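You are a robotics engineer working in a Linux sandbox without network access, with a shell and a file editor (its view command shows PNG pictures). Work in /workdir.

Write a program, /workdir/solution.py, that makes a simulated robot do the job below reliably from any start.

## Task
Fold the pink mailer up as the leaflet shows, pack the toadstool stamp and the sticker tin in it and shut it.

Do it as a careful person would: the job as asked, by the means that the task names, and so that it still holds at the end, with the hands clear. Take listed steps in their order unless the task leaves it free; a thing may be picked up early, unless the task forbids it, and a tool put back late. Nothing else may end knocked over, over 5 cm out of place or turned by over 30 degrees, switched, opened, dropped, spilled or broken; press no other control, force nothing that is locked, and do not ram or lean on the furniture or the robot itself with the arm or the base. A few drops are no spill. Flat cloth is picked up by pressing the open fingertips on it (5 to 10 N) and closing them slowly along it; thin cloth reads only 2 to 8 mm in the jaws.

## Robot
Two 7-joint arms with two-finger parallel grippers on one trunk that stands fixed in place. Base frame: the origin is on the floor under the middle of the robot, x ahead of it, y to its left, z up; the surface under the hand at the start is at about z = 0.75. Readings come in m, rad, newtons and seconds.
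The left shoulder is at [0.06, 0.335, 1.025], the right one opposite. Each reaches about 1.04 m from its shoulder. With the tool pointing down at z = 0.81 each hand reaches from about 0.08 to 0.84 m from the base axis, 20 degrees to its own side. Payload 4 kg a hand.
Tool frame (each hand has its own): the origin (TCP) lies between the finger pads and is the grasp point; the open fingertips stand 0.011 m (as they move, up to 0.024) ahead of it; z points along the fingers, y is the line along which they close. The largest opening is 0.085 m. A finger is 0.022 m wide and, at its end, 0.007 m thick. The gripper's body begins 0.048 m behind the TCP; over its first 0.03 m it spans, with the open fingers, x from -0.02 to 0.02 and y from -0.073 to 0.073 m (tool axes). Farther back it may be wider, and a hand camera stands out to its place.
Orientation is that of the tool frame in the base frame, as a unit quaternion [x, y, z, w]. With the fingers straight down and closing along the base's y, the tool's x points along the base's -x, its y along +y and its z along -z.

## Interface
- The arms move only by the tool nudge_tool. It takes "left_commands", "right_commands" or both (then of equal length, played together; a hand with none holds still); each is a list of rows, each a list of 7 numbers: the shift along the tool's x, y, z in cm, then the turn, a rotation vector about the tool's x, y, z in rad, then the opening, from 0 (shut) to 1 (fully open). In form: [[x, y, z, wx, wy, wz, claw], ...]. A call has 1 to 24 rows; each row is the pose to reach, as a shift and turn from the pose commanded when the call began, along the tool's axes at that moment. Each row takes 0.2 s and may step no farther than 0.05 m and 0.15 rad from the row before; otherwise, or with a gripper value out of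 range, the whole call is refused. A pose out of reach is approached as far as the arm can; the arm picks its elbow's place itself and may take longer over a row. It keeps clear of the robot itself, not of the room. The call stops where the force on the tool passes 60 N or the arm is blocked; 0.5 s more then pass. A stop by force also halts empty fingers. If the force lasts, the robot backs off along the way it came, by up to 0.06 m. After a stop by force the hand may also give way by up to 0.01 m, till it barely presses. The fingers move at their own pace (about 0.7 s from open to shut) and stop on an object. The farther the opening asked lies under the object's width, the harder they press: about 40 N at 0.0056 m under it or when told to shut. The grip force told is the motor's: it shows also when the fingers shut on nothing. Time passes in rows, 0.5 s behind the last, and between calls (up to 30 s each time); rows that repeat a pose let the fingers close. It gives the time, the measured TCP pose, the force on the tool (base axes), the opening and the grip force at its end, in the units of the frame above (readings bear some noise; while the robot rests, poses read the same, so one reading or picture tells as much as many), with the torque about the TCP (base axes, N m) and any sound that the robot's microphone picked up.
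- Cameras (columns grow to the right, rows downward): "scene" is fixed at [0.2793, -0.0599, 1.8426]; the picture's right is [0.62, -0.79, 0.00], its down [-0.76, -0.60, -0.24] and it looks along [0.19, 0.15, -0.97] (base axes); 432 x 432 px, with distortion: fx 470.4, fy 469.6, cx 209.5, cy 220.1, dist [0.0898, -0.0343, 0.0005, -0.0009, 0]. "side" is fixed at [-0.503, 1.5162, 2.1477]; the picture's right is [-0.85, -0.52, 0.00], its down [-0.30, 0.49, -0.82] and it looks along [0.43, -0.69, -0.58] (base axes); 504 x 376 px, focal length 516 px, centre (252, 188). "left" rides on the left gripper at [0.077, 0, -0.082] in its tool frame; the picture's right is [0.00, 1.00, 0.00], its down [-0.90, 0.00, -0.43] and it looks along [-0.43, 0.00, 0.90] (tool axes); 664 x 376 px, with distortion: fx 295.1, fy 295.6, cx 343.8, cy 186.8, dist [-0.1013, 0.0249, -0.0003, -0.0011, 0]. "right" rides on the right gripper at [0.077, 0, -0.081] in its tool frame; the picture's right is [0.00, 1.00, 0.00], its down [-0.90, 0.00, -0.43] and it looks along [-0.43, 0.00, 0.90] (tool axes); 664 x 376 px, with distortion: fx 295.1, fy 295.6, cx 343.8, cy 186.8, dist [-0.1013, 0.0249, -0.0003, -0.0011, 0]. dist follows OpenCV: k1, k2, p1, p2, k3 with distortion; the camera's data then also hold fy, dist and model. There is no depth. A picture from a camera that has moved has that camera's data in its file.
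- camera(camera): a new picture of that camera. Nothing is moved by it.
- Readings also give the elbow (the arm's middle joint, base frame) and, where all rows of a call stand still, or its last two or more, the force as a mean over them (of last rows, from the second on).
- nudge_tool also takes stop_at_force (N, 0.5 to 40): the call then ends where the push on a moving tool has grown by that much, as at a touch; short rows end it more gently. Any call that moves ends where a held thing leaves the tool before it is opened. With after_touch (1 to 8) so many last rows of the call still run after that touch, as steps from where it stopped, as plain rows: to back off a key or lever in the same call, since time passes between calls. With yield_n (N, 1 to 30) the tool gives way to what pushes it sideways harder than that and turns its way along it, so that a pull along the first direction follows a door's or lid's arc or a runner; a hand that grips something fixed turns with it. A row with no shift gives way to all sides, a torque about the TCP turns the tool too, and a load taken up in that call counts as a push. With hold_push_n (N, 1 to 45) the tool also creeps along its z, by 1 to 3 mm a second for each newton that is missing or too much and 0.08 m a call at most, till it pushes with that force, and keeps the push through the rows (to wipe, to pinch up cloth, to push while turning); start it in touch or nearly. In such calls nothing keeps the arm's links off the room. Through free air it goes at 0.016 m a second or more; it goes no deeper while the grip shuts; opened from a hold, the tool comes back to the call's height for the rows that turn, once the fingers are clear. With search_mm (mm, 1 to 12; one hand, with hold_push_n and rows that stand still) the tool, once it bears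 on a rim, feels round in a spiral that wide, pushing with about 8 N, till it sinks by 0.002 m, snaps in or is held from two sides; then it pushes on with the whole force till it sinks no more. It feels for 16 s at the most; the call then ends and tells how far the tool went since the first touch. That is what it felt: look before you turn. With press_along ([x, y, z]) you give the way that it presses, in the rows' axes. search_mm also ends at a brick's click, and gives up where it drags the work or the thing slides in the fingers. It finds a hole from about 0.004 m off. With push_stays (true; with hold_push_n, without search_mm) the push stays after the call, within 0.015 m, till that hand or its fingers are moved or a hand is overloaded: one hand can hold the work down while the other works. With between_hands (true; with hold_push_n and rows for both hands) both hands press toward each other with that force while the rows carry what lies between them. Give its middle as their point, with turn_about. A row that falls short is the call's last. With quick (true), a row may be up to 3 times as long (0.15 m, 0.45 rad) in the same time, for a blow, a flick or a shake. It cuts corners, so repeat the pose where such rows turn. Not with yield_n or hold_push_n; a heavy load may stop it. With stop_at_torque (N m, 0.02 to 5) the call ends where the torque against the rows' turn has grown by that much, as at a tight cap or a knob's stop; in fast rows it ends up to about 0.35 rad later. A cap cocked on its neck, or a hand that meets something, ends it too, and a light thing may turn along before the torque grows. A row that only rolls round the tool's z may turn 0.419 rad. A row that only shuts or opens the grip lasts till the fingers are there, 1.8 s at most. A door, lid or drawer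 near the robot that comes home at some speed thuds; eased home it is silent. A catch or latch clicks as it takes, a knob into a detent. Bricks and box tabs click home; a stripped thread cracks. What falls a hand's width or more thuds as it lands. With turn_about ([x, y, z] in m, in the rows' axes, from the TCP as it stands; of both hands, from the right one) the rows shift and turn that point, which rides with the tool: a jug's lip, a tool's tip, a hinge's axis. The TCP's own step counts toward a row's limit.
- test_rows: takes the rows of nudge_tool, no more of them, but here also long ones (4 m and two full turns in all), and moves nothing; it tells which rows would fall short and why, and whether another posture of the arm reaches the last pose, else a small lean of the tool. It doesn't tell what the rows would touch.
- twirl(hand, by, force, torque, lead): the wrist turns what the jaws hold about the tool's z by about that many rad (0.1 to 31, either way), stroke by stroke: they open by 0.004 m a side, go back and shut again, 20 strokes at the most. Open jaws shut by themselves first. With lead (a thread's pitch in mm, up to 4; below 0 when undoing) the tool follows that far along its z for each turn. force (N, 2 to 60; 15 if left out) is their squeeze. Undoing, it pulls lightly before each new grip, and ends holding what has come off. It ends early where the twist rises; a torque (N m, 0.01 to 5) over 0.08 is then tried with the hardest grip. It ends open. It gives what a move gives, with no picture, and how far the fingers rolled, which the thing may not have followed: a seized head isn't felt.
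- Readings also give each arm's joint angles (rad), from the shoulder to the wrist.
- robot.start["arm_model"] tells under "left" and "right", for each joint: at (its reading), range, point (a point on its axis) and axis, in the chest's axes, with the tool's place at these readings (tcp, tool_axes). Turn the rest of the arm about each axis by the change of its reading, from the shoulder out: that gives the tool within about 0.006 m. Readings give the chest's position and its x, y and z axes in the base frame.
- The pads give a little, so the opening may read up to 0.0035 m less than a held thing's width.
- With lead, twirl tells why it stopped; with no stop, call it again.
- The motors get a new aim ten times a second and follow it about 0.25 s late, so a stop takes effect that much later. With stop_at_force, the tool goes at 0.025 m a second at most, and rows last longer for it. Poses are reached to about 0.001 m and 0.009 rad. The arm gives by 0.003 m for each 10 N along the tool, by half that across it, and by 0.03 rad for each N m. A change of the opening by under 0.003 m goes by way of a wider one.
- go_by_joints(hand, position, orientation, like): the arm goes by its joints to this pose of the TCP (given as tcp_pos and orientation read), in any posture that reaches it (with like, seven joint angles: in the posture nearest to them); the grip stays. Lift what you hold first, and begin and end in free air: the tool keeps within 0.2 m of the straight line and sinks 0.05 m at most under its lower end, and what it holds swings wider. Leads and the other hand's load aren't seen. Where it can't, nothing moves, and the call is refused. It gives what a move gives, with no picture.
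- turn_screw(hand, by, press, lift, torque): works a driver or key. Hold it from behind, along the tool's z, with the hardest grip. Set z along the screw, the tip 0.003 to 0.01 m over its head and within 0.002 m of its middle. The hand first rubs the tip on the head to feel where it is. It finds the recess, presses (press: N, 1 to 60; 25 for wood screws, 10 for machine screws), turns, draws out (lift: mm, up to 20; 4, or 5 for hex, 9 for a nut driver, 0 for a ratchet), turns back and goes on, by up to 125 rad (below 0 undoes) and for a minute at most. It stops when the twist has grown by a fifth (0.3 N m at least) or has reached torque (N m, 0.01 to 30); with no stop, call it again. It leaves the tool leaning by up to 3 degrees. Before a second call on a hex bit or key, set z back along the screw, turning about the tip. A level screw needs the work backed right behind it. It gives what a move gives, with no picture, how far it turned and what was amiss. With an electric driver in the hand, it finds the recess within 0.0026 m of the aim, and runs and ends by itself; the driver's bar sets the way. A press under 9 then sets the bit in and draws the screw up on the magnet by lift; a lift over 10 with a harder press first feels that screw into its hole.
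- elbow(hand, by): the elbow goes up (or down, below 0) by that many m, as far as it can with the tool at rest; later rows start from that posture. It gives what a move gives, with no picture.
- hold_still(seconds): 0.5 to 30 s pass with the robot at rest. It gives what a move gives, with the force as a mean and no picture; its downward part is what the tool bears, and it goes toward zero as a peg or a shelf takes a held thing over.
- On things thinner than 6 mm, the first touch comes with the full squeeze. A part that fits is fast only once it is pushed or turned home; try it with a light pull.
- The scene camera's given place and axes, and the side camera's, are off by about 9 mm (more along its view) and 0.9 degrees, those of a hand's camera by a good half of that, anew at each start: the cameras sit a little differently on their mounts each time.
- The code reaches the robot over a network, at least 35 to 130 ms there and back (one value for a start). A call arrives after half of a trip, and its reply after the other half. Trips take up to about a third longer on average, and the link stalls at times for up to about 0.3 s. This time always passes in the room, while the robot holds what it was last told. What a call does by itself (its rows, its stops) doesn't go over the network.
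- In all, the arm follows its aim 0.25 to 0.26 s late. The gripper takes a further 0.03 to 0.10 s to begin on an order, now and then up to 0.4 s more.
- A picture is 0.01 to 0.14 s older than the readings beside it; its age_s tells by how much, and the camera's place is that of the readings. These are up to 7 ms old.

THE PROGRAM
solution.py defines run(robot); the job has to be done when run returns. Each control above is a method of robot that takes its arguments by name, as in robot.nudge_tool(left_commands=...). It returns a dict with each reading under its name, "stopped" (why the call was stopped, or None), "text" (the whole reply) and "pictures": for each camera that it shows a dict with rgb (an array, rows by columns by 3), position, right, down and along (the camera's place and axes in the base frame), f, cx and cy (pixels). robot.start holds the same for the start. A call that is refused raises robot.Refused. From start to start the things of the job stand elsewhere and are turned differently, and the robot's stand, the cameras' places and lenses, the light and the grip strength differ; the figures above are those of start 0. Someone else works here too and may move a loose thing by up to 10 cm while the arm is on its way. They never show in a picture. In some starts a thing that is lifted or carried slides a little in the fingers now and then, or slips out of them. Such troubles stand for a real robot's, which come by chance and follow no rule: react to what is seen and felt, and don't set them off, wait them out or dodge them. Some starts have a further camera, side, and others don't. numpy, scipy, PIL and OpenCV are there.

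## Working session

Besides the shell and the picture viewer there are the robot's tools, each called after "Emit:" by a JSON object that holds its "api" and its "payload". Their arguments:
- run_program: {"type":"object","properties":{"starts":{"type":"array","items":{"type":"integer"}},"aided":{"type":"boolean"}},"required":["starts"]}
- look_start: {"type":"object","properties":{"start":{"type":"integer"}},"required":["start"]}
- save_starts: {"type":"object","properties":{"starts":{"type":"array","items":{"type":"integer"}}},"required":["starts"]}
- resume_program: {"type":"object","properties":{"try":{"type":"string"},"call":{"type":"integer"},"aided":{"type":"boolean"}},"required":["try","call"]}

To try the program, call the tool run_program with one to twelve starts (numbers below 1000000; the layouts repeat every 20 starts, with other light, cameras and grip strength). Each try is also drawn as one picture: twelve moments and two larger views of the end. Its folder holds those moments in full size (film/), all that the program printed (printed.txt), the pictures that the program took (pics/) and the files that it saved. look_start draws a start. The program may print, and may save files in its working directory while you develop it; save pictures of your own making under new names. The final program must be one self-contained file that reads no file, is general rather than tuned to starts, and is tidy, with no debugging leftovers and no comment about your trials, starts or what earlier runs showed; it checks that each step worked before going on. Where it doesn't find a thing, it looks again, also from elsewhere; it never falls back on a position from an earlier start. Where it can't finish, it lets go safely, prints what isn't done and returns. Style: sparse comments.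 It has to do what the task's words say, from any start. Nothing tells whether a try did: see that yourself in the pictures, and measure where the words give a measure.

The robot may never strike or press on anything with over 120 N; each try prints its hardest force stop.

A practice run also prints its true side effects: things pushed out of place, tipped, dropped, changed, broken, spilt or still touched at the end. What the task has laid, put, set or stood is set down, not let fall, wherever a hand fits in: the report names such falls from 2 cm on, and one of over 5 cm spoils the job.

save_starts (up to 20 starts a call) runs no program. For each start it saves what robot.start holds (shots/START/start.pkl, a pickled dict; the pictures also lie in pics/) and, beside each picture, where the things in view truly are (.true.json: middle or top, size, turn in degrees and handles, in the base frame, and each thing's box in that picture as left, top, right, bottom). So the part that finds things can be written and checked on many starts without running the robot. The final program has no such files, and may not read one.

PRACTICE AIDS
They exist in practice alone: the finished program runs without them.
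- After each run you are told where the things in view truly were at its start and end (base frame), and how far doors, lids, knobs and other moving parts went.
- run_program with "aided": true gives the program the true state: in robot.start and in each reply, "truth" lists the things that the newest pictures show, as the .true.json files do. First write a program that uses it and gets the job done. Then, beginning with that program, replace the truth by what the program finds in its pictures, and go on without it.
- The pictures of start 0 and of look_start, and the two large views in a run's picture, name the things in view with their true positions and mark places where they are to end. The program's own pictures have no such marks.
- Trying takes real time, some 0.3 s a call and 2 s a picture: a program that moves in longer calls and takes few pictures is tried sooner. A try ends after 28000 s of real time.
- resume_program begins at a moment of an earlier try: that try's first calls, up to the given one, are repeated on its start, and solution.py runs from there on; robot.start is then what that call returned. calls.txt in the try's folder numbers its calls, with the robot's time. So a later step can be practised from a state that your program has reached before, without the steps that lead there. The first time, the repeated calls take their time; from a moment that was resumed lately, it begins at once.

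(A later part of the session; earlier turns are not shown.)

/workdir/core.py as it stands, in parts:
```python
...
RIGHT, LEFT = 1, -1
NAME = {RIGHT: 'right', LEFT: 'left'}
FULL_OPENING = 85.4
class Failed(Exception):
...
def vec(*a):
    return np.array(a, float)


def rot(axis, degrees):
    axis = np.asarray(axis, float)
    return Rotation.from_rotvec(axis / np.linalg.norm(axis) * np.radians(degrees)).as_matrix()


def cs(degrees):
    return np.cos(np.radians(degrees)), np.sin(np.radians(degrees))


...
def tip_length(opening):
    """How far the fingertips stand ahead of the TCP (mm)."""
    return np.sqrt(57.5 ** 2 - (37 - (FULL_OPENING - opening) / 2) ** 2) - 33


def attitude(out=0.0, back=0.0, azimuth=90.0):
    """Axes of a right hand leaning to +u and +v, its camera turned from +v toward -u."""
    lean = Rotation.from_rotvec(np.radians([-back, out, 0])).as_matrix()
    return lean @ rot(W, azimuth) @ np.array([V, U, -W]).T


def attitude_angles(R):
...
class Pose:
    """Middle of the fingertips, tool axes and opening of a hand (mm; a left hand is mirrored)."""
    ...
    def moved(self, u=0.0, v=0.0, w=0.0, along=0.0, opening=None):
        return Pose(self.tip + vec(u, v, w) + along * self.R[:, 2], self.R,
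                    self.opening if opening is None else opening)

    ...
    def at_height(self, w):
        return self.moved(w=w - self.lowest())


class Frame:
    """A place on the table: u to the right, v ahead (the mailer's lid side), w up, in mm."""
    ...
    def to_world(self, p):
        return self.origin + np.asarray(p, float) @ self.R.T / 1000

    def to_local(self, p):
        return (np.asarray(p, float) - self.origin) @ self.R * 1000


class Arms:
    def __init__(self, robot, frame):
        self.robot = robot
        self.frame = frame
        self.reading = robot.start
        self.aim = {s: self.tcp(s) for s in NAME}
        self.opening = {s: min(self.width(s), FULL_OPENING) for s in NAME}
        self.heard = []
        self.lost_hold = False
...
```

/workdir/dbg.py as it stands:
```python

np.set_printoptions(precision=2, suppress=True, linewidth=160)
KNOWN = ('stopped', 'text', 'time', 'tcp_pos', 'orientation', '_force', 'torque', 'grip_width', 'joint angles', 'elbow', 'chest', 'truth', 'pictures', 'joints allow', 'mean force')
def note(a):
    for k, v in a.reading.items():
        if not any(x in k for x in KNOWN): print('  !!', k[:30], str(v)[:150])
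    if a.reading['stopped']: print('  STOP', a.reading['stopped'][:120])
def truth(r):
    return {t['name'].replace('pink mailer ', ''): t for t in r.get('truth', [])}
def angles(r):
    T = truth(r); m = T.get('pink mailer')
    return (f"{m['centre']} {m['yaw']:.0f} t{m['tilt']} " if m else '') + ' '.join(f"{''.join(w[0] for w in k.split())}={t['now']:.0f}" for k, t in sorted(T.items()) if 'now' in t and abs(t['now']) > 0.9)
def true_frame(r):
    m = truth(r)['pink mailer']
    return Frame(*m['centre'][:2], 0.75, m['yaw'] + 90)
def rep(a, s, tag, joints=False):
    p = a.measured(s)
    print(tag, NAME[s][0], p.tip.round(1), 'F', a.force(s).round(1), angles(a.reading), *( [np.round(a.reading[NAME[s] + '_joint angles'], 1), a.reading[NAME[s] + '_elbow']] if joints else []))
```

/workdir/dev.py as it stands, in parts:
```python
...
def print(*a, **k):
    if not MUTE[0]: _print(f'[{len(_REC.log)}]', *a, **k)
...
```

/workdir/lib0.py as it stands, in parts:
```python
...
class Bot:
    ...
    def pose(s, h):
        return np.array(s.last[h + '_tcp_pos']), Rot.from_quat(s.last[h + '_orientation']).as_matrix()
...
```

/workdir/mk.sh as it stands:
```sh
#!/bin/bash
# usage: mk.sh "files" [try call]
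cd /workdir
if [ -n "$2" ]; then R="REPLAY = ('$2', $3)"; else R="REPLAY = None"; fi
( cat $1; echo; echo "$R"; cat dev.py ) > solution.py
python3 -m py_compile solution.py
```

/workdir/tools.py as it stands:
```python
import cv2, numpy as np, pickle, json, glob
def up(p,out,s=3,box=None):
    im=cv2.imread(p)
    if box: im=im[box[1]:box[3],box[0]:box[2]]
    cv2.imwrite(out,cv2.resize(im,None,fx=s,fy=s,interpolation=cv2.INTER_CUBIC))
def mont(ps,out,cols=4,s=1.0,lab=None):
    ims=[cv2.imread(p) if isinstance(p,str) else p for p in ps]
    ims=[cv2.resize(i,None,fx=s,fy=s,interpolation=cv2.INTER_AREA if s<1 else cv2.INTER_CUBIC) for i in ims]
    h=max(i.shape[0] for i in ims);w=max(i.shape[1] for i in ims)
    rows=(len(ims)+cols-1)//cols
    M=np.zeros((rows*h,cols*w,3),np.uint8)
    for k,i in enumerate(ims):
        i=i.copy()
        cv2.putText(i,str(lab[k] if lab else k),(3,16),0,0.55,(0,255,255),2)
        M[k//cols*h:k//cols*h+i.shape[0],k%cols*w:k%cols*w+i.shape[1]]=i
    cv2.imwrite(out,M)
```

```bash
cd /workdir; cat > ik.py <<'EOF'
import numpy as np, pickle, glob
from scipy.spatial.transform import Rotation as Rot
class Arm:
    def __init__(s, m, chest=(0,0,1.025)):
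        s.at=np.array(m['at']); s.P=np.array(m['point'])+chest; s.A=np.array(m['axis']); s.A/=np.linalg.norm(s.A,axis=1)[:,None]
        s.t=np.array(m['tcp'])+chest; s.R=np.array(m['tool_axes']).T; s.rng=np.array(m['range'])
    def fk(s,q):
        R=np.eye(3);t=np.zeros(3);P=[];A=[]
        for p,a,d in zip(s.P,s.A,q-s.at):
            P.append(R@p+t);A.append(R@a)
            r=Rot.from_rotvec(a*d).as_matrix(); t=t+R@(p-r@p); R=R@r
        return R@s.t+t,R@s.R,np.array(P),np.array(A)
    def step(s,q,p,R,w=np.ones(7),bias=None,it=6):
        for i in range(it):
            t,Rt,P,A=s.fk(q)
            J=np.vstack([np.cross(A,t-P).T,A.T]); e=np.r_[p-t,Rot.from_matrix(R@Rt.T).as_rotvec()]
            Jp=(J*w).T@np.linalg.inv((J*w)@J.T+1e-5*np.eye(6))
            dq=Jp@e
            if bias is not None and i==0: dq+=(np.eye(7)-Jp@J)@bias(q)
            q=q+dq
        return q
def data():
    out=[]
    for f in sorted(glob.glob('runs/*/log.pkl')):
        d=pickle.load(open(f,'rb'))
        for h in ('left','right'):
            arm=Arm(d['start']['arm_model'][h]); prev=d['start']
            for n,k,r in d['log']:
                if isinstance(r,str) or h+'_joint angles' not in r: continue
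                if n=='nudge_tool' and h+'_commands' in k and not r['stopped'] and not any('reach' in x for x in r):
                    out.append((f,h,arm,np.array(prev[h+'_joint angles']),np.array(k[h+'_commands']),np.array(r[h+'_joint angles'])))
                prev=r
    return out
def sim(arm,q,rows,**kw):
    t,R,_,_=arm.fk(q)
    for r in rows: q=arm.step(q,t+R@r[:3]/100,R@Rot.from_rotvec(r[3:6]).as_matrix(),**kw)
    return q
if __name__=='__main__':
    np.set_printoptions(precision=2,suppress=True,linewidth=170)
    D=[x for x in data() if np.abs(x[5]-x[3]).max()>0.3]
    print(len(D))
    for f,h,arm,q0,rows,q1 in D[-16:]:
        q=sim(arm,q0,rows)
        print(f[5:8],h[0],len(rows),q0,q1,arm.fk(q1)[2][3],arm.fk(q)[2][3])
EOF
python3 ik.py; python3 -c "
from tools import *
import glob
mont(sorted(glob.glob('shots/*/pics/000_side.png'))[:8],'v/a.png',4,0.8)"
```

```text
29
015 l 6 [ 0.25  0.75 -0.53  1.1   0.09  1.41  1.72] [ 0.19  0.48 -0.42  1.58 -0.14  0.94  1.12] [0.25 0.3  1.4 ] [0.25 0.3  1.4 ]
015 l 5 [ 0.19  0.48 -0.43  1.58 -0.14  0.95  1.13] [-0.07  0.58 -0.48  1.99 -0.18  0.53  1.42] [0.29 0.35 1.38] [0.28 0.35 1.38]
015 l 3 [-0.06  0.57 -0.48  1.99 -0.18  0.53  1.42] [-0.01  0.75 -0.38  1.58 -0.13  0.78  1.43] [0.34 0.34 1.34] [0.35 0.34 1.33]
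015 l 5 [ 0.23  0.62 -0.41  1.88 -0.17  0.52  1.2 ] [ 0.21  0.88 -0.32  1.27 -0.11  0.89  1.26] [0.38 0.27 1.29] [0.38 0.27 1.29]
015 l 6 [ 0.21  0.88 -0.32  1.27 -0.11  0.89  1.26] [ 0.56  0.72 -0.3   1.61 -0.12  0.6   0.93] [0.3  0.19 1.34] [0.29 0.19 1.34]
015 l 6 [ 0.56  0.72 -0.3   1.61 -0.12  0.6   0.93] [ 0.73  0.32  0.05  1.74 -0.07  0.82  0.17] [0.16 0.25 1.42] [0.16 0.24 1.42]
015 l 6 [ 0.73  0.32  0.05  1.73 -0.07  0.82  0.17] [ 1.03  0.48  0.31  1.45 -0.02  1.09 -0.71] [0.17 0.16 1.4 ] [0.17 0.17 1.4 ]
015 r 5 [-0.61  0.57 -1.27  1.53  0.55  1.44  2.46] [-1.12  0.58 -1.38  1.53  0.57  1.49  2.88] [ 0.15 -0.54  1.38] [ 0.15 -0.54  1.38]
016 l 11 [-0.02  0.51 -0.63  1.31  0.3   1.41  2.55] [-0.28  0.2  -0.44  1.81 -0.1   1.13  1.85] [0.14 0.36 1.44] [0.14 0.36 1.44]
016 l 12 [-0.28  0.2  -0.44  1.81 -0.1   1.13  1.85] [ 0.05  0.79 -0.57  2.04 -0.43  0.21  1.6 ] [0.36 0.32 1.32] [0.36 0.32 1.32]
016 r 11 [-0.61  0.57 -1.27  1.53  0.55  1.44  2.46] [-1.    0.28 -1.12  1.87  0.08  1.12  1.74] [ 0.11 -0.43  1.43] [ 0.11 -0.43  1.43]
016 r 13 [-1.    0.28 -1.12  1.87  0.09  1.12  1.74] [-0.04  0.96 -0.59  1.41  0.58  0.95  0.95] [ 0.4  -0.35  1.27] [ 0.4  -0.35  1.27]
016 r 8 [-0.02  0.97 -0.57  1.4   0.59  0.95  0.93] [ 0.2   0.75 -0.21  1.87  0.93  0.29  0.45] [ 0.34 -0.28  1.33] [ 0.34 -0.28  1.33]
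016 r 12 [ 0.31  0.75 -0.12  1.84  0.86  0.35  0.26] [-0.7   1.26 -1.08  1.73  0.67  0.45  1.22] [ 0.36 -0.59  1.16] [ 0.36 -0.59  1.16]
016 r 10 [-0.7   1.26 -1.08  1.73  0.67  0.45  1.22] [-0.85  1.27 -1.28  1.88  0.81  0.45  1.55] [ 0.32 -0.64  1.15] [ 0.32 -0.64  1.15]
016 r 11 [-0.85  1.27 -1.28  1.88  0.81  0.45  1.55] [-0.55  0.64 -0.61  2.44  0.83 -0.51  1.82] [ 0.27 -0.46  1.37] [ 0.27 -0.46  1.37]
```

View /workdir/v/a.png

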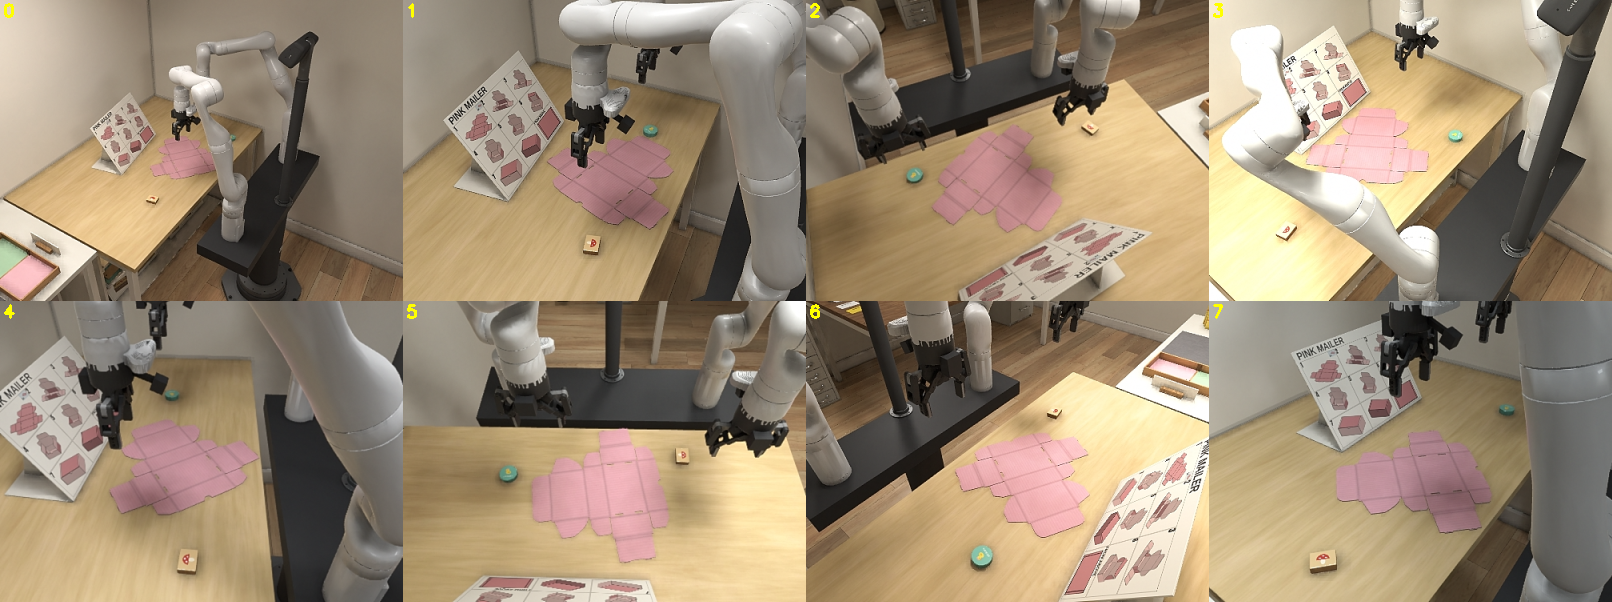

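```bash
cd /workdir
python3 - <<'EOF'
s=open('core.py').read()
i=s.index('class Arms:')
head=s[:i].replace("import numpy as np","import re\n\nimport numpy as np")
new='''class Linkage:
    """Predicts where an arm will put its elbow."""

    def __init__(self, model, chest):
        self.zero = vec(*model['at'])
        self.points = np.array(model['point']) + chest
        self.axes = np.array(model['axis']) / np.linalg.norm(model['axis'], axis=1)[:, None]
        self.tool = vec(*model['tcp']) + chest, np.array(model['tool_axes']).T

    def forward(self, joints):
        R, t, points, axes = np.eye(3), np.zeros(3), [], []
        for p, a, r in zip(self.points, self.axes,
                           Rotation.from_rotvec(self.axes * (joints - self.zero)[:, None]).as_matrix()):
            points.append(R @ p + t)
            axes.append(R @ a)
            R, t = R @ r, t + R @ (p - r @ p)
        return R @ self.tool[0] + t, R @ self.tool[1], np.array(points), np.array(axes)

    def elbows(self, joints, rows):
        for p, R, _ in rows:
            for _ in range(3):
                t, now, points, axes = self.forward(joints)
                J = np.vstack([np.cross(axes, t - points).T, axes.T])
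                error = np.r_[p - t, Rotation.from_matrix(R @ now.T).as_rotvec()]
                joints = joints + J.T @ np.linalg.solve(J @ J.T + 1e-5 * np.eye(6), error)
            yield points[3]


class Arms:
    ELBOW_ROOM = 0.46

    def __init__(self, robot, frame):
        self.robot = robot
        self.frame = frame
        self.reading = robot.start
        chest = vec(*robot.start['chest position'])
        self.linkage = {s: Linkage(robot.start['arm_model'][NAME[s]], chest) for s in NAME}
        self.aim = {s: self.tcp(s) for s in NAME}
        self.opening = {s: min(self.width(s), FULL_OPENING) for s in NAME}

    def tcp(self, s):
        return (vec(*self.reading[NAME[s] + '_tcp_pos']),
                Rotation.from_quat(self.reading[NAME[s] + '_orientation']).as_matrix())

    def width(self, s):
        return self.reading[NAME[s] + '_grip_width'] * 1000

    def force(self, s):
        f = self.reading.get(NAME[s] + '_mean force', self.reading[NAME[s] + '_force'])
        return vec(*f) @ self.frame.R * vec(s, 1, 1)

    def to_pose(self, s, p, R, opening):
        tip = self.frame.to_local(p + R[:, 2] * tip_length(opening) / 1000) * vec(s, 1, 1)
        return Pose(tip, np.diag([s, 1, 1]) @ self.frame.R.T @ R @ np.diag([1, s, 1]), opening)

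    def from_pose(self, s, pose):
        R = self.frame.R @ np.diag([s, 1, 1]) @ pose.R @ np.diag([1, s, 1])
        tip = self.frame.to_world(pose.tip * vec(s, 1, 1))
        return tip - R[:, 2] * tip_length(pose.opening) / 1000, R, pose.opening

    def aimed(self, s):
        return self.to_pose(s, *self.aim[s], self.opening[s])

    def measured(self, s):
        return self.to_pose(s, *self.tcp(s), min(self.width(s), FULL_OPENING))

    def track(self, s, poses, step=30.0, turn=7.0):
        """Rows of at most `step` mm and `turn` degrees through the poses."""
        rows, a = [], self.aimed(s)
        for b in poses:
            ea, eb = attitude_angles(a.R), attitude_angles(b.R)
            n = max(1, int(np.ceil(max(np.linalg.norm(b.tip - a.tip) / step,
                                       np.linalg.norm(eb - ea) / turn) - 1e-6)))
            for t in np.arange(1, n + 1) / n:
                between = Pose(a.tip + t * (b.tip - a.tip), ea + t * (eb - ea),
                               a.opening + t * (b.opening - a.opening))
                rows.append(self.from_pose(s, between))
            a = b
        return rows

    def commands(self, s, rows):
        p0, R0 = self.aim[s]
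        return [[*map(float, (p - p0) @ R0 * 100), *map(float, Rotation.from_matrix(R0.T @ R).as_rotvec()),
                 float(np.clip(opening / FULL_OPENING, 0, 1))] for p, R, opening in rows]

    def rows_with_room(self, s, rows):
        """How many rows can run before the elbow swings out toward the furniture."""
        elbows = self.linkage[s].elbows(vec(*self.reading[NAME[s] + '_joint angles']), rows)
        limit = max(self.ELBOW_ROOM, -s * self.reading[NAME[s] + '_elbow'][1] + 0.005)
        return next((i for i, elbow in enumerate(elbows) if -s * elbow[1] > limit), len(rows))

    def raise_elbow(self, s):
        self.reading = self.robot.elbow(hand=NAME[s], by=0.2)
        note(self)

    def play(self, tracks, rest=0):
        n = max(map(len, tracks.values())) + rest
        tracks = {s: t + t[-1:] * (n - len(t)) for s, t in tracks.items()}
        while n:
            m = min(n, 24)
            for s, t in tracks.items():
                if self.rows_with_room(s, t[:m]) < min(m, 3):
                    self.raise_elbow(s)
                m = max(1, self.rows_with_room(s, t[:m]))
            self.reading = self.robot.nudge_tool(**{NAME[s] + '_commands': self.commands(s, t[:m])
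                                                    for s, t in tracks.items()})
            note(self)
            stopped = self.reading['stopped']
            if stopped:
                for s in NAME:
                    tracks.setdefault(s, [(*self.aim[s], self.opening[s])] * n)
                    self.aim[s] = self.tcp(s)
                raise Failed(stopped)
            for s, t in tracks.items():
                self.aim[s], self.opening[s] = t[m - 1][:2], t[m - 1][2]
            n -= m
            tracks = {s: t[m:] for s, t in tracks.items()}

    def move(self, s, *poses, step=30.0, turn=7.0, rest=0):
        self.play({s: self.track(s, poses, step, turn)}, rest)

    def move_both(self, paths, step=30.0, turn=7.0, rest=0):
        self.play({s: self.track(s, poses, step, turn) for s, poses in paths.items()}, rest)
'''
open('core.py','w').write(head+new)
s=open('dbg.py').read()
s=s.replace("""def true_frame(r):
    m = truth(r)['pink mailer']
    return Frame(*m['centre'][:2], 0.75, m['yaw'] + 90)
""","""def true_frame(r):
    T = truth(r); m = T['pink mailer']; yaw = m['yaw'] + 90
    d = [vec(*T['right ' + k]['centre']) - T['left ' + k]['centre'] for k in ('inner wall', 'outer wall', 'wall top', 'back ear', 'front ear', 'lid wing')
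         if 'right ' + k in T and 'left ' + k in T and abs(T['right ' + k]['now'] - T['left ' + k]['now']) < 3]
    if d:
        d = np.sum(d, 0); y = np.degrees(np.arctan2(d[1], d[0])) + 90
        if abs((y - yaw + 180) % 360 - 180) < 1: yaw = yaw + (y - yaw + 180) % 360 - 180
    return Frame(*m['centre'][:2], 0.75, yaw)
def where(a):
    r = a.robot.camera(camera='scene'); f = true_frame(r)
    print('where', f.origin[:2].round(3).tolist(), round(f.turn, 1), angles(r)); return f
""").replace("{m['centre']} {m['yaw']:.0f} t{m['tilt']} ","{m['centre'][0]*1000:.0f},{m['centre'][1]*1000:.0f} {m['yaw']+90:.0f} t{m['tilt']} ")
open('dbg.py','w').write(s)
EOF
cat > exp.py <<'EOF'

CLEAR = Pose((250, -20, 200), (10, 0, 120))
def run(robot):
    arms = Arms(robot, Frame(0.426, -0.031, 0.75, -2.2))
    arms.move_both({RIGHT: [CLEAR], LEFT: [CLEAR]})
    where(arms)
    s = RIGHT
    p = Pose((0, 0, 3), (0, 0, 120), 85)
    arms.move(s, p.moved(w=100), p.moved(w=8)); arms.move(s, p.moved(w=-4), step=4, rest=2); rep(arms, s, 'press', True)
    arms.move(s, p.moved(w=-4, u=-40), step=8, rest=2); rep(arms, s, 'drag')
    p = Pose((-40, 0, -1), (0, 0, 80), 85)
    arms.move(s, p, turn=4, rest=2); rep(arms, s, 'twist')
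    arms.move(s, p.moved(w=30), CLEAR)
    arms.frame = where(arms)
    arms.frame = Frame(*arms.frame.origin, 0)
    for r, a in ((80, 20), (80, -20)):
        def at(s, a, w): 
            c, n = cs(a); return Pose((r * c, s * r * n, 0), (15, 0, 150)).at_height(w)
        arms.move_both({s: [at(s, -a, 60), at(s, -a, 10)] for s in NAME})
        arms.move_both({s: [at(s, -a, -1)] for s in NAME}, step=4, rest=2); rep(arms, 1, 'press2', True); rep(arms, -1, 'press2', True)
        arms.move_both({s: [at(s, b, -1) for b in np.linspace(-a, a, 9)[1:]] for s in NAME}, rest=2); rep(arms, 1, 'turned'); rep(arms, -1, 'turned')
        if a < 0:
            arms.move_both({s: [at(s, a, -1).moved(v=-30, u=s * 100)] for s in NAME}, step=12, rest=2); rep(arms, 1, 'moved')
        arms.move_both({s: [arms.aimed(s).moved(w=30), CLEAR] for s in NAME})
        where(arms)
EOF
./mk.sh "core.py dbg.py exp.py"
```

```text
(no output)
```

Emit:
{"api": "run_program", "payload": {"starts": [5], "aided": true}}

```text
start 5: the program ran to its end; ended at 43 s after 20 calls; force stops 0; side effects: none; picture: runs/017_start5/film.png
truly, at the start (base frame, m): pink mailer middle [0.426, -0.031, 0.751], turned -92.0 degrees; toadstool stamp middle [0.508, 0.376, 0.759], turned -102.0 degrees; pink mailer inside top [0.43, -0.031, 0.753], turned -92.0 degrees; sticker tin middle [0.428, -0.413, 0.758], turned -43.0 degrees; pink mailer right inner wall middle [0.419, -0.214, 0.751], turned to 0.0 degrees (shut 90.0, open 0.0); pink mailer left inner wall middle [0.433, 0.152, 0.751], turned to 0.0 degrees (shut 90.0, open 0.0); pink mailer left back ear middle [0.512, 0.074, 0.751], turned to 0.0 degrees (shut 90.0, open 0.0); pink mailer left wall top middle [0.432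, 0.12, 0.751], turned to 0.0 degrees (shut 90.0, open 0.0); pink mailer right wall top middle [0.42, -0.182, 0.751], turned to 0.0 degrees (shut 90.0, open 0.0); pink mailer left outer wall middle [0.431, 0.087, 0.751], turned to -0.0 degrees (shut 90.0, open 0.0); pink mailer right back ear middle [0.503, -0.142, 0.751], turned to 0.0 degrees (shut 90.0, open 0.0); pink mailer left lid wing middle [0.595, 0.061, 0.751], turned to 0.0 degrees (shut 90.0, open 0.0); pink mailer right outer wall middle [0.421, -0.149, 0.751], turned to -0.0 degrees (shut 90.0, open 0.0); pink mailer right lid wing middle [0.587, -0.136, 0.751], turned to 0.0 degrees (shut 90.0, open 0.0); pink mailer right front ear middle [0.34, -0.136, 0.751], turned to -0.0 degrees (shut 90.0, open 0.0); pink mailer left front ear middle [0.349, 0.081, 0.751], turned to -0.0 degrees (shut 90.0, open 0.0)
truly, at the end (base frame, m): pink mailer middle [0.408, -0.076, 0.752], turned -93.0 degrees; toadstool stamp middle [0.508, 0.376, 0.759], turned -102.0 degrees; pink mailer inside top [0.412, -0.076, 0.753], turned -93.0 degrees; sticker tin middle [0.428, -0.413, 0.758], turned -43.0 degrees; pink mailer right inner wall middle [0.4, -0.259, 0.752], turned to -0.0 degrees (shut 90.0, open 0.0); pink mailer right wall top middle [0.401, -0.227, 0.752], turned to 1.2 degrees (shut 90.0, open 0.0); pink mailer right outer wall middle [0.403, -0.194, 0.752], turned to -0.0 degrees (shut 90.0, open 0.0); pink mailer right back ear middle [0.485, -0.188, 0.752], turned to 0.5 degrees (shut 90.0, open 0.0); pink mailer right front ear middle [0.322, -0.181, 0.752], turned to 0.1 degrees (shut 90.0, open 0.0); pink mailer left inner wall middle [0.416, 0.107, 0.752], turned to 0.0 degrees (shut 90.0,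 open 0.0); pink mailer left wall top middle [0.415, 0.074, 0.752], turned to 0.0 degrees (shut 90.0, open 0.0); pink mailer right lid wing middle [0.568, -0.182, 0.752], turned to 0.2 degrees (shut 90.0, open 0.0); pink mailer back wall middle [0.491, -0.08, 0.752], turned to 0.0 degrees (shut 90.0, open 0.0); pink mailer front wall middle [0.325, -0.073, 0.752], turned to 0.8 degrees (shut 90.0, open 0.0); pink mailer left outer wall middle [0.413, 0.042, 0.752], turned to 0.0 degrees (shut 90.0, open 0.0); pink mailer left front ear middle [0.331, 0.036, 0.752], turned to 0.0 degrees (shut 90.0, open 0.0)
truly, parts that move: pink mailer right inner wall turns from 90 (shut) to 0 (open) degrees: 0 at the start, 0 to 0 on the way, -0 at the end; pink mailer left inner wall turns from 90 (shut) to 0 (open) degrees: 0 at the start, 0 to 0 on the way, 0 at the end; pink mailer left back ear turns from 90 (shut) to 0 (open) degrees: 0 at the start, 0 to 0.1 on the way, 0.1 at the end; pink mailer left wall top turns from 90 (shut) to 0 (open) degrees: 0 at the start, 0 to 0 on the way, 0 at the end; pink mailer right wall top turns from 90 (shut) to 0 (open) degrees: 0 at the start, 0 to 1.3 on the way, 1.2 at the end; pink mailer left outer wall turns from 90 (shut) to 0 (open) degrees: -0 at the start, -0 to -0 on the way, 0 at the end; pink mailer right back ear turns from 90 (shut) to 0 (open) degrees: 0 at the start, 0 to 0.5 on the way, 0.5 at the end; pink mailer left lid wing turns from 90 (shut) to 0 (open) degrees: 0 at the start, 0 to 0 on the way, 0 at the end
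[2] where [0.426, -0.031] -2.3 426,-31 -2 t0 
[4] press r [0.2 0.7 2.4] F [ 1.9 -1.   7.3] 426,-31 -2 t0  [ 0.3  0.9 -0.6  1.7  0.7  0.8  0.8] [0.3679, -0.2393, 1.3001]
[5] drag r [-38.4   1.4   2.4] F [2.8 0.4 6.6] 424,-6 -4 t0 
[6] twist r [-40.9   1.6   2.3] F [0.7 0.1 6.4] 424,-6 -4 t0 
[8] where [0.424, -0.006] -4.1 424,-6 -4 t0 
[10] press2 r [ 75.2 -27.5   4.3] F [ 0.5 -0.7  5.5] 424,-6 -4 t0  [-0.   0.8 -0.7  2.1  0.7  0.4  1.5] [0.3486, -0.3464, 1.3301]
[10] press2 l [74.4 27.   4.1] F [-0.  -1.9  3.9] 424,-6 -4 t0  [ 0.1  0.8 -0.5  1.9  0.2  0.4  2. ] [0.3482, 0.3077, 1.3324]
[11] turned r [76.3 27.1  4. ] F [ 1.4 -2.7  6.3] 428,-9 16 t0 
[11] turned l [ 76.2 -26.3   4.3] F [0.5 1.9 4.1] 428,-9 16 t0 
[13] where [0.428, -0.009] 15.7 428,-9 16 t0 
[15] press2 r [75.9 27.4  4.2] F [ 0.4 -1.2  4.6] 428,-9 16 t0  [-0.1  0.9 -0.8  1.9  0.7  0.5  1.6] [0.3734, -0.3721, 1.3013]
[15] press2 l [ 75.5 -27.2   4.3] F [ 0.4 -0.8  4.6] 428,-9 16 t0  [ 0.1  0.7 -0.5  2.1  0.2  0.3  1.9] [0.3272, 0.2988, 1.3475]
[16] turned r [ 76.3 -26.9   4.2] F [0.3 1.2 3.2] 430,-6 -5 t0 
[16] turned l [75.8 26.7  4. ] F [ 0.8 -2.   6. ] 430,-6 -5 t0 
[17] moved r [174.  -57.    3.9] F [-2.5  1.   6.9] 408,-76 -3 t0 rwt=1
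[18]   !! right hand out of reach, appro row 1
[20] where [0.408, -0.076] -2.5 408,-76 -3 t0 rwt=1
```

```bash
cd /workdir
cat > model.py <<'EOF'


# The mailer's blank in mm: the base's middle is the origin, the lid lies toward +v.
CARD = 3.0
HALF_WIDTH, HALF_DEPTH, WALL = 88.3, 53.5, 59.0
EAR_HINGE, WING_HINGE, LID_HINGE, TUCK_HINGE, TUCK_END = 85.3, 77.5, 112.5, 216.0, 268.8
TOP_HINGE, INNER_HINGE, INNER_END = 147.3, 153.8, 213.0
FRONT, BACK = -1, 1


def blank_panels():
    """name: (parent, outward direction, distance of the crease, outline)"""
    def both(half, flip):
        return half + [tuple(np.multiply(p, flip)) for p in half[::-1]]

    notch = [(10.5 * cs(a)[0], 10.5 * cs(a)[1] - LID_HINGE) for a in (0, 36, 72)]
    corner = [(50.3 + 22 * cs(a)[0], TUCK_END - 22 + 22 * cs(a)[1]) for a in (0, 30, 60, 90)]
    ear = [(EAR_HINGE, 57), (131, 57), (134.5, 61), (134.5, 95), (110, 108.8), (EAR_HINGE, 110.7)]
    wing = [(WING_HINGE, 115), (85, 116), (93, 119.5), (101, 125.5), (109, 133.5), (117, 143.5),
            (127, 159), (127, 191.5), (WING_HINGE, 209)]
    outer = [(HALF_WIDTH, HALF_DEPTH), (93, 55), (TOP_HINGE, 55)]
    inner = [(INNER_HINGE, 50.5), (211.3, 48), (211.3, 38), (213.8, 37), (213.8, 19.5), (211.3, 18.5)]
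    panels = {
        'base': (None, W, 0, both([(HALF_WIDTH, -HALF_DEPTH), (HALF_WIDTH, HALF_DEPTH)], (-1, 1))),
        ('wall', FRONT): ('base', -V, HALF_DEPTH, both([(85.4, -HALF_DEPTH), (85.4, -LID_HINGE)] + notch, (-1, 1))),
        ('wall', BACK): ('base', V, HALF_DEPTH, both([(85.4, HALF_DEPTH), (85.4, LID_HINGE)], (-1, 1))),
        'lid': (('wall', BACK), V, LID_HINGE, both([(WING_HINGE, LID_HINGE), (WING_HINGE, TUCK_HINGE)], (-1, 1))),
        'tuck': ('lid', V, TUCK_HINGE, both([(72.3, TUCK_HINGE)] + corner, (-1, 1))),
    }
    for s in (RIGHT, LEFT):
        for e in (FRONT, BACK):
            panels['ear', s, e] = ('wall', e), s * U, EAR_HINGE, np.multiply(ear, (s, e))
        panels['wing', s] = 'lid', s * U, WING_HINGE, np.multiply(wing, (s, 1))
        panels['outer', s] = 'base', s * U, HALF_WIDTH, np.multiply(both(outer, (1, -1)), (s, 1))
        panels['top', s] = (('outer', s), s * U, TOP_HINGE,
                            np.multiply(both([(TOP_HINGE, 55), (INNER_HINGE, 50.5)], (1, -1)), (s, 1)))
        panels['inner', s] = ('top', s), s * U, INNER_HINGE, np.multiply(both(inner, (1, -1)), (s, 1))
    return {name: (*p[:3], np.c_[p[3], np.full(len(p[3]), CARD / 2)]) for name, p in panels.items()}


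PANELS = blank_panels()


def placements(angles):
    """Rotation and shift of each panel for the given crease angles."""
    placed = {'base': (np.eye(3), np.zeros(3))}
    for name, (parent, outward, distance, _) in PANELS.items():
        if parent:
            R, t = placed[parent]
            if angles.get(name):
                turn = rot(np.cross(outward, W), angles[name])
                crease = outward * distance + W * CARD / 2
                R, t = R @ turn, t + R @ (crease - turn @ crease)
            placed[name] = R, t
    return placed
EOF
cat > coll.py <<'EOF'
exec(open('core.py').read()); exec(open('model.py').read())
from scipy.spatial import cKDTree
def box(x,y,d,h=4):
    g=[np.linspace(a,b,max(2,int(abs(b-a)/h)+1)) for a,b in (x,y,d)]
    P=np.array(np.meshgrid(*g)).reshape(3,-1).T
    k=np.any([(P[:,i]==g[i][0])|(P[:,i]==g[i][-1]) for i in range(3)],0)
    return P[k]*[1,1,-1]
def cyl(r,d):
    a,z=np.meshgrid(np.linspace(0,6.283,60),np.arange(d[0],d[1],6)); return np.c_[r*np.cos(a.ravel()),r*np.sin(a.ravel()),-z.ravel()]
_c={}
def hand(o):
    o=round(o)
    if o not in _c:
        g=o/2; t=tip_length(o); H={}
        two=lambda *b:np.vstack([p*[1,k,1] for p in b for k in (1,-1)])
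        H['pad']=two(box((-11,11),(g,g+7),(0,22),2))
        H['finger']=two(box((-11,11),(g,g+12),(22,38),3),box((-13.5,13.5),(g,g+22),(38,46)),box((-13.5,13.5),(g,g+33),(46,60)))
        H['link']=two(box((-19.5,19.5),(g/2,48+g*.55),(60,t+58)),box((-19.5,19.5),(0,63+g*.2),(t+58,t+82)))
        H['body']=np.vstack([box((-33,33),(-42,42),(t+70,t+135),6),cyl(46,(t+135,t+310))])
        H['cam']=np.vstack([box((62,97),(-21,21),(t+74,t+108),5),box((40,68),(-45,45),(t+140,t+185),6)])
        _c[o]=H
    return _c[o]
def pts(pose,s):
    return {k:(p@pose.R.T+pose.tip)*[s,1,1] for k,p in hand(pose.opening).items()}
def fill(poly,h=2.5):
    lo,hi=poly[:,:2].min(0),poly[:,:2].max(0)
    G=np.array(np.meshgrid(np.arange(lo[0],hi[0],h),np.arange(lo[1],hi[1],h))).reshape(2,-1).T
    c=poly[:,:2].astype('f4'); G=G[[cv2.pointPolygonTest(c,tuple(map(float,g)),False)>=0 for g in G]]
    E=np.vstack([np.linspace(a,b,int(np.linalg.norm(a-b)/h)+2) for a,b in zip(poly,np.roll(poly,1,0))])
    return np.vstack([np.c_[G,np.full(len(G),1.5)],E])
TREE={n:cKDTree(fill(p[3])) for n,p in PANELS.items()}
def nm(n): return n if isinstance(n,str) else n[0]+''.join('+' if k>0 else '-' for k in n[1:])
def clear(pose,s,angles,lim=10):
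    out={}
    for k,P in pts(pose,s).items():
        if P[:,2].min()<lim and k!='pad': out[k+'/table']=P[:,2].min()
        for n,(R,t) in placements(angles).items():
            d=TREE[n].query((P-t)@R,distance_upper_bound=lim+2)[0].min()-1.5
            if d<lim: out[k+'/'+nm(n)]=d
    return ' '.join(f'{k}:{d:.0f}' for k,d in out.items())
def hands(a,b):
    return cKDTree(np.vstack(list(pts(a,1).values()))).query(np.vstack(list(pts(b,-1).values())))[0].min().round()
import pickle
_st=pickle.load(open('shots/5/start.pkl','rb'))
_L=Linkage(_st['arm_model']['right'],vec(*_st['chest position']))
def joints(pose,x):
    "right-arm joints with the elbow on top"
    A=Arms.__new__(Arms); A.frame=Frame(x,0,0.75); p,R,_=A.from_pose(1,pose)
    w=p-R[:,2]*0.3095-_L.points[1]; q=vec(np.arctan2(w[1],w[0]),.7,0,1.7,0,.8,attitude_angles(pose.R)[2]/57.3-.5)
    for i in range(60):
        t,now,P,X=_L.forward(q); J=np.vstack([np.cross(X,t-P).T,X.T]); J[:,2]=0
        e=np.r_[p-t,Rotation.from_matrix(R@now.T).as_rotvec()]; q=q+np.clip(J.T@np.linalg.solve(J@J.T+1e-4*np.eye(6),e),-.3,.3)
    return q[3:].round(1)
EOF
cat > fold.py <<'EOF'


CLEAR = Pose((250, -20, 200), (10, 0, 120))


def hold(arms, s, u, v, lean, force=30.0):
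    pose = Pose((u, v, 0), lean).at_height(CARD)
    arms.move(s, pose.moved(along=-110), pose.moved(along=-12))
    arms.move(s, pose.moved(w=-2 - force / 2.6), step=5, rest=2)
    rep(arms, s, 'hold', True)


def let_go(arms, s, distance=100.0):
    pose = arms.aimed(s).at_height(CARD + 4)
    arms.move(s, pose, pose.moved(along=-distance))


class Flap:
    """Hand poses at a flap that turns up about a crease of the base."""
    GAP = 51.0

    def __init__(self, outward, crease, length, azimuth, lean, push):
        self.n, self.e = outward, np.cross(W, outward)
        self.crease, self.length, self.lean, self.push = crease, length, lean, push
        self.upright = attitude(0, 0, azimuth)

    def point(self, angle, radius, outside=0.0):
        c, s = cs(angle)
        return self.n * (self.crease + radius * c + outside * s) + W * (CARD / 2 + radius * s - outside * c)

    def pose(self, at, lean, margin=0.0, gap=GAP, yaw=0.0, roll=0.0, finger=0):
        """The fingers' side touches `at`, `margin` above their tips."""
        R = rot(self.e, lean) @ rot(W, yaw) @ rot(self.n, roll) @ self.upright
        touch = -11 * self.n + finger * (gap / 2 + 7) * self.e + margin * W
        return Pose(at + finger * (gap / 2 + 7) * self.e, R, gap, self.upright.T @ touch)

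    def at_edge(self, radius, yaw, roll):
        pose = self.pose(self.point(0, radius), 0, yaw=yaw, roll=roll, finger=np.sign(yaw))
        return pose.at_height(-0.8)


def lift_flap(arms, s, flap, until=45.0):
    """One fingertip raises the flat flap's edge by friction, then the other gets under it."""
    start = flap.at_edge(flap.length + 6, 4, 0)
    arms.move(s, start.moved(w=100), start.moved(w=10))
    arms.move(s, start, step=4, rest=2); rep(arms, s, 'down', True)
    radius = flap.length - flap.push * 0.6
    for _ in range(4):
        arms.move(s, flap.at_edge(radius, 4, 0), step=3, rest=3); rep(arms, s, f'in {flap.length - radius:.1f}')
        missing = flap.push - arms.force(s) @ flap.n
        if abs(missing) < 0.2 * flap.push:
            break
        radius -= missing * 0.6
    arms.move(s, *[flap.at_edge(radius - roll / 15, 4, roll) for roll in np.linspace(1, 7.5, 7)], rest=2); rep(arms, s, 'roll')
    arms.move(s, *[flap.at_edge(radius - 0.5, yaw, 7.5) for yaw in (2, 0, -2, -4)], rest=2); rep(arms, s, 'yaw')
    first = np.degrees(np.arcsin(8 / flap.length))
    path = []
    for angle in np.r_[first + np.arange(1, 13, 1.5), np.arange(first + 15, until + 2, 4)]:
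        k = min(1, (angle - first) / 6)
        path.append(flap.pose(flap.point(angle, radius), min(flap.lean, 3 * (angle - first)),
                              8 + angle / 5, yaw=4 * (k - 1), roll=7.5 * (1 - k), finger=-1))
    arms.move(s, *path[:8], rest=2); rep(arms, s, 'ramp')
    arms.move(s, *path[8:], rest=2); rep(arms, s, 'up', True)


def sweep(flap, way, gap=Flap.GAP):
    """Poses along (angle, radius, lean) marks; the fingers push the edge first, later the face."""
    way = np.array(way, float)
    poses = []
    for angle in np.linspace(way[0, 0], way[-1, 0], int(abs(way[-1, 0] - way[0, 0]) / 6) + 2):
        radius, lean = (np.interp(angle, way[:, 0], way[:, i]) for i in (1, 2))
        if angle + lean < 90:
            poses.append(flap.pose(flap.point(angle, flap.length, CARD / 2), lean, flap.length - radius, gap))
        else:
            poses.append(flap.pose(flap.point(angle, radius, CARD / 2), lean, 0, gap))
    return poses


BACK_FLAP = Flap(V, HALF_DEPTH, TUCK_END - HALF_DEPTH, 180, 15, 4.5)
FRONT_FLAP = Flap(-V, HALF_DEPTH, WALL, 180, 30, 8.0)


def raise_wall(arms, s, e):
    flap = BACK_FLAP if e == BACK else FRONT_FLAP
    L = flap.length
    hold(arms, -s, 20, -20, (30, 10, 90) if e == BACK else (30, 0, 90), 33)
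    lift_flap(arms, s, flap)
    arms.move(s, *sweep(flap, [(48, L - 18, flap.lean), (85, L - 18, flap.lean)]), rest=2); rep(arms, s, '85')
    back = sweep(flap, [(25, L - 18, flap.lean), (80, L - 18, flap.lean)])[::-1]
    arms.move(s, *back, back[-1].moved(*flap.n * 8), back[-1].moved(*flap.n * 8, along=-40)); rep(arms, s, 'off')
    let_go(arms, -s)
    hold(arms, -s, 120, -25 * e, (35, 12 if e == BACK else 0, 90), 20)
    if e == BACK:
        way = [(25, L - 18, 15), (100, L - 20, 15), (120, 150, 15), (134, 90, 15), (135, 47, 15)]
    else:
        way = [(25, L - 18, 30), (80, L - 14, 30), (135, 47, 5)]
    path = sweep(flap, way)
    arms.move(s, path[0].moved(*flap.n * 8), *path, rest=2); rep(arms, s, '135', True)
    for angle in (143, 150, 155, 160):
        arms.move(s, flap.pose(flap.point(angle, 47, CARD / 2), way[-1][2] * (160 - angle) / 25), step=3, rest=2); rep(arms, s, angle)
    back = [p for p in path[::-1] if (p.tip @ flap.n < flap.point(60, L) @ flap.n + 11)]
    arms.move(s, *back, back[-1].moved(along=-60)); rep(arms, s, 'off')
    let_go(arms, -s)
    arms.move_both({RIGHT: [CLEAR], LEFT: [CLEAR]})
EOF
cat > exp.py <<'EOF'

def drag(arms, du, dv, a, r=85, w=-7):
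    def at(s, k, w):
        c, n = cs(a * (k - .5)); return Pose((r * c + s * k * du, s * r * n + k * dv, 0), (12, 10, 130)).at_height(w)
    arms.move_both({s: [at(s, 0, 80), at(s, 0, 10)] for s in NAME})
    arms.move_both({s: [at(s, 0, w)] for s in NAME}, step=5, rest=2); rep(arms, 1, 'press2', True)
    arms.move_both({s: [at(s, k, w) for k in np.linspace(0, 1, 11)[1:]] for s in NAME}, rest=2); rep(arms, 1, 'moved')
    arms.move_both({s: [at(s, 1, 10), at(s, 1, 80), CLEAR] for s in NAME})
    arms.frame = where(arms)

def run(robot):
    arms = Arms(robot, Frame(0.426, -0.031, 0.75, -2.2))
    arms.move_both({RIGHT: [CLEAR], LEFT: [CLEAR]})
    drag(arms, 0, 0, 30)
    drag(arms, -30, -25, -28)
    raise_wall(arms, RIGHT, BACK)
    where(arms)
EOF
./mk.sh "core.py model.py dbg.py fold.py exp.py"; python3 - <<'EOF'
exec(open('coll.py').read()); exec(open('fold.py').read())
f=BACK_FLAP;L=f.length
H=Pose((120,-25,0),(35,12,90)).at_height(3)
print(joints(H,.33),joints(H,.42), joints(Pose((20,-20,0),(30,10,90)),.33))
for a,r in [(25, L - 18), (100, L - 20), (120, 150), (134, 90), (135, 47),(150,47)]:
    p=sweep(f,[(a,r,15),(a+.01,r,15)])[0];A={('wall',1):a}
    print(a,r,joints(p,.33),clear(p,1,A),'|',clear(H,-1,A),hands(p,H))
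EOF
```

```text
[ 2.3 -1.2  0.7  2.7] [ 2.  -0.9  0.8  2.4] [ 2.2 -1.4  0.6  2.4]
25 197.3 [ 0.6 -0.1  1.6  2.7] pad/tuck:-0 finger/tuck:2 | pad/outer-:1 185.0
100 195.3 [ 1.4 -0.2  1.4  2.5] pad/tuck:0 finger/tuck:9 | pad/outer-:1 cam/wing-:4 81.0
120 150 [ 1.6 -0.2  1.1  2.5] pad/lid:0 pad/tuck:8 | pad/outer-:1 cam/wing-:5 47.0
134 90 [ 1.7 -0.2  1.   2.5] pad/lid:0 | pad/outer-:1 27.0
135 47 [ 1.6 -0.2  1.   2.6] pad/wall+:0 pad/lid:10 | pad/outer-:1 33.0
150 47 [ 1.6 -0.2  0.9  2.6] pad/wall+:0 | pad/outer-:1 finger/wing-:4 32.0
```

```bash
cd /workdir; sed -i 's/hold(arms, -s, 120, -25 \* e, (35, 12 if e == BACK else 0, 90), 20)/hold(arms, -s, 124, -25 * e, (42, 12 if e == BACK else 0, 90), 20)/' fold.py; ./mk.sh "core.py model.py dbg.py fold.py exp.py"
```

```text
(no output)
```

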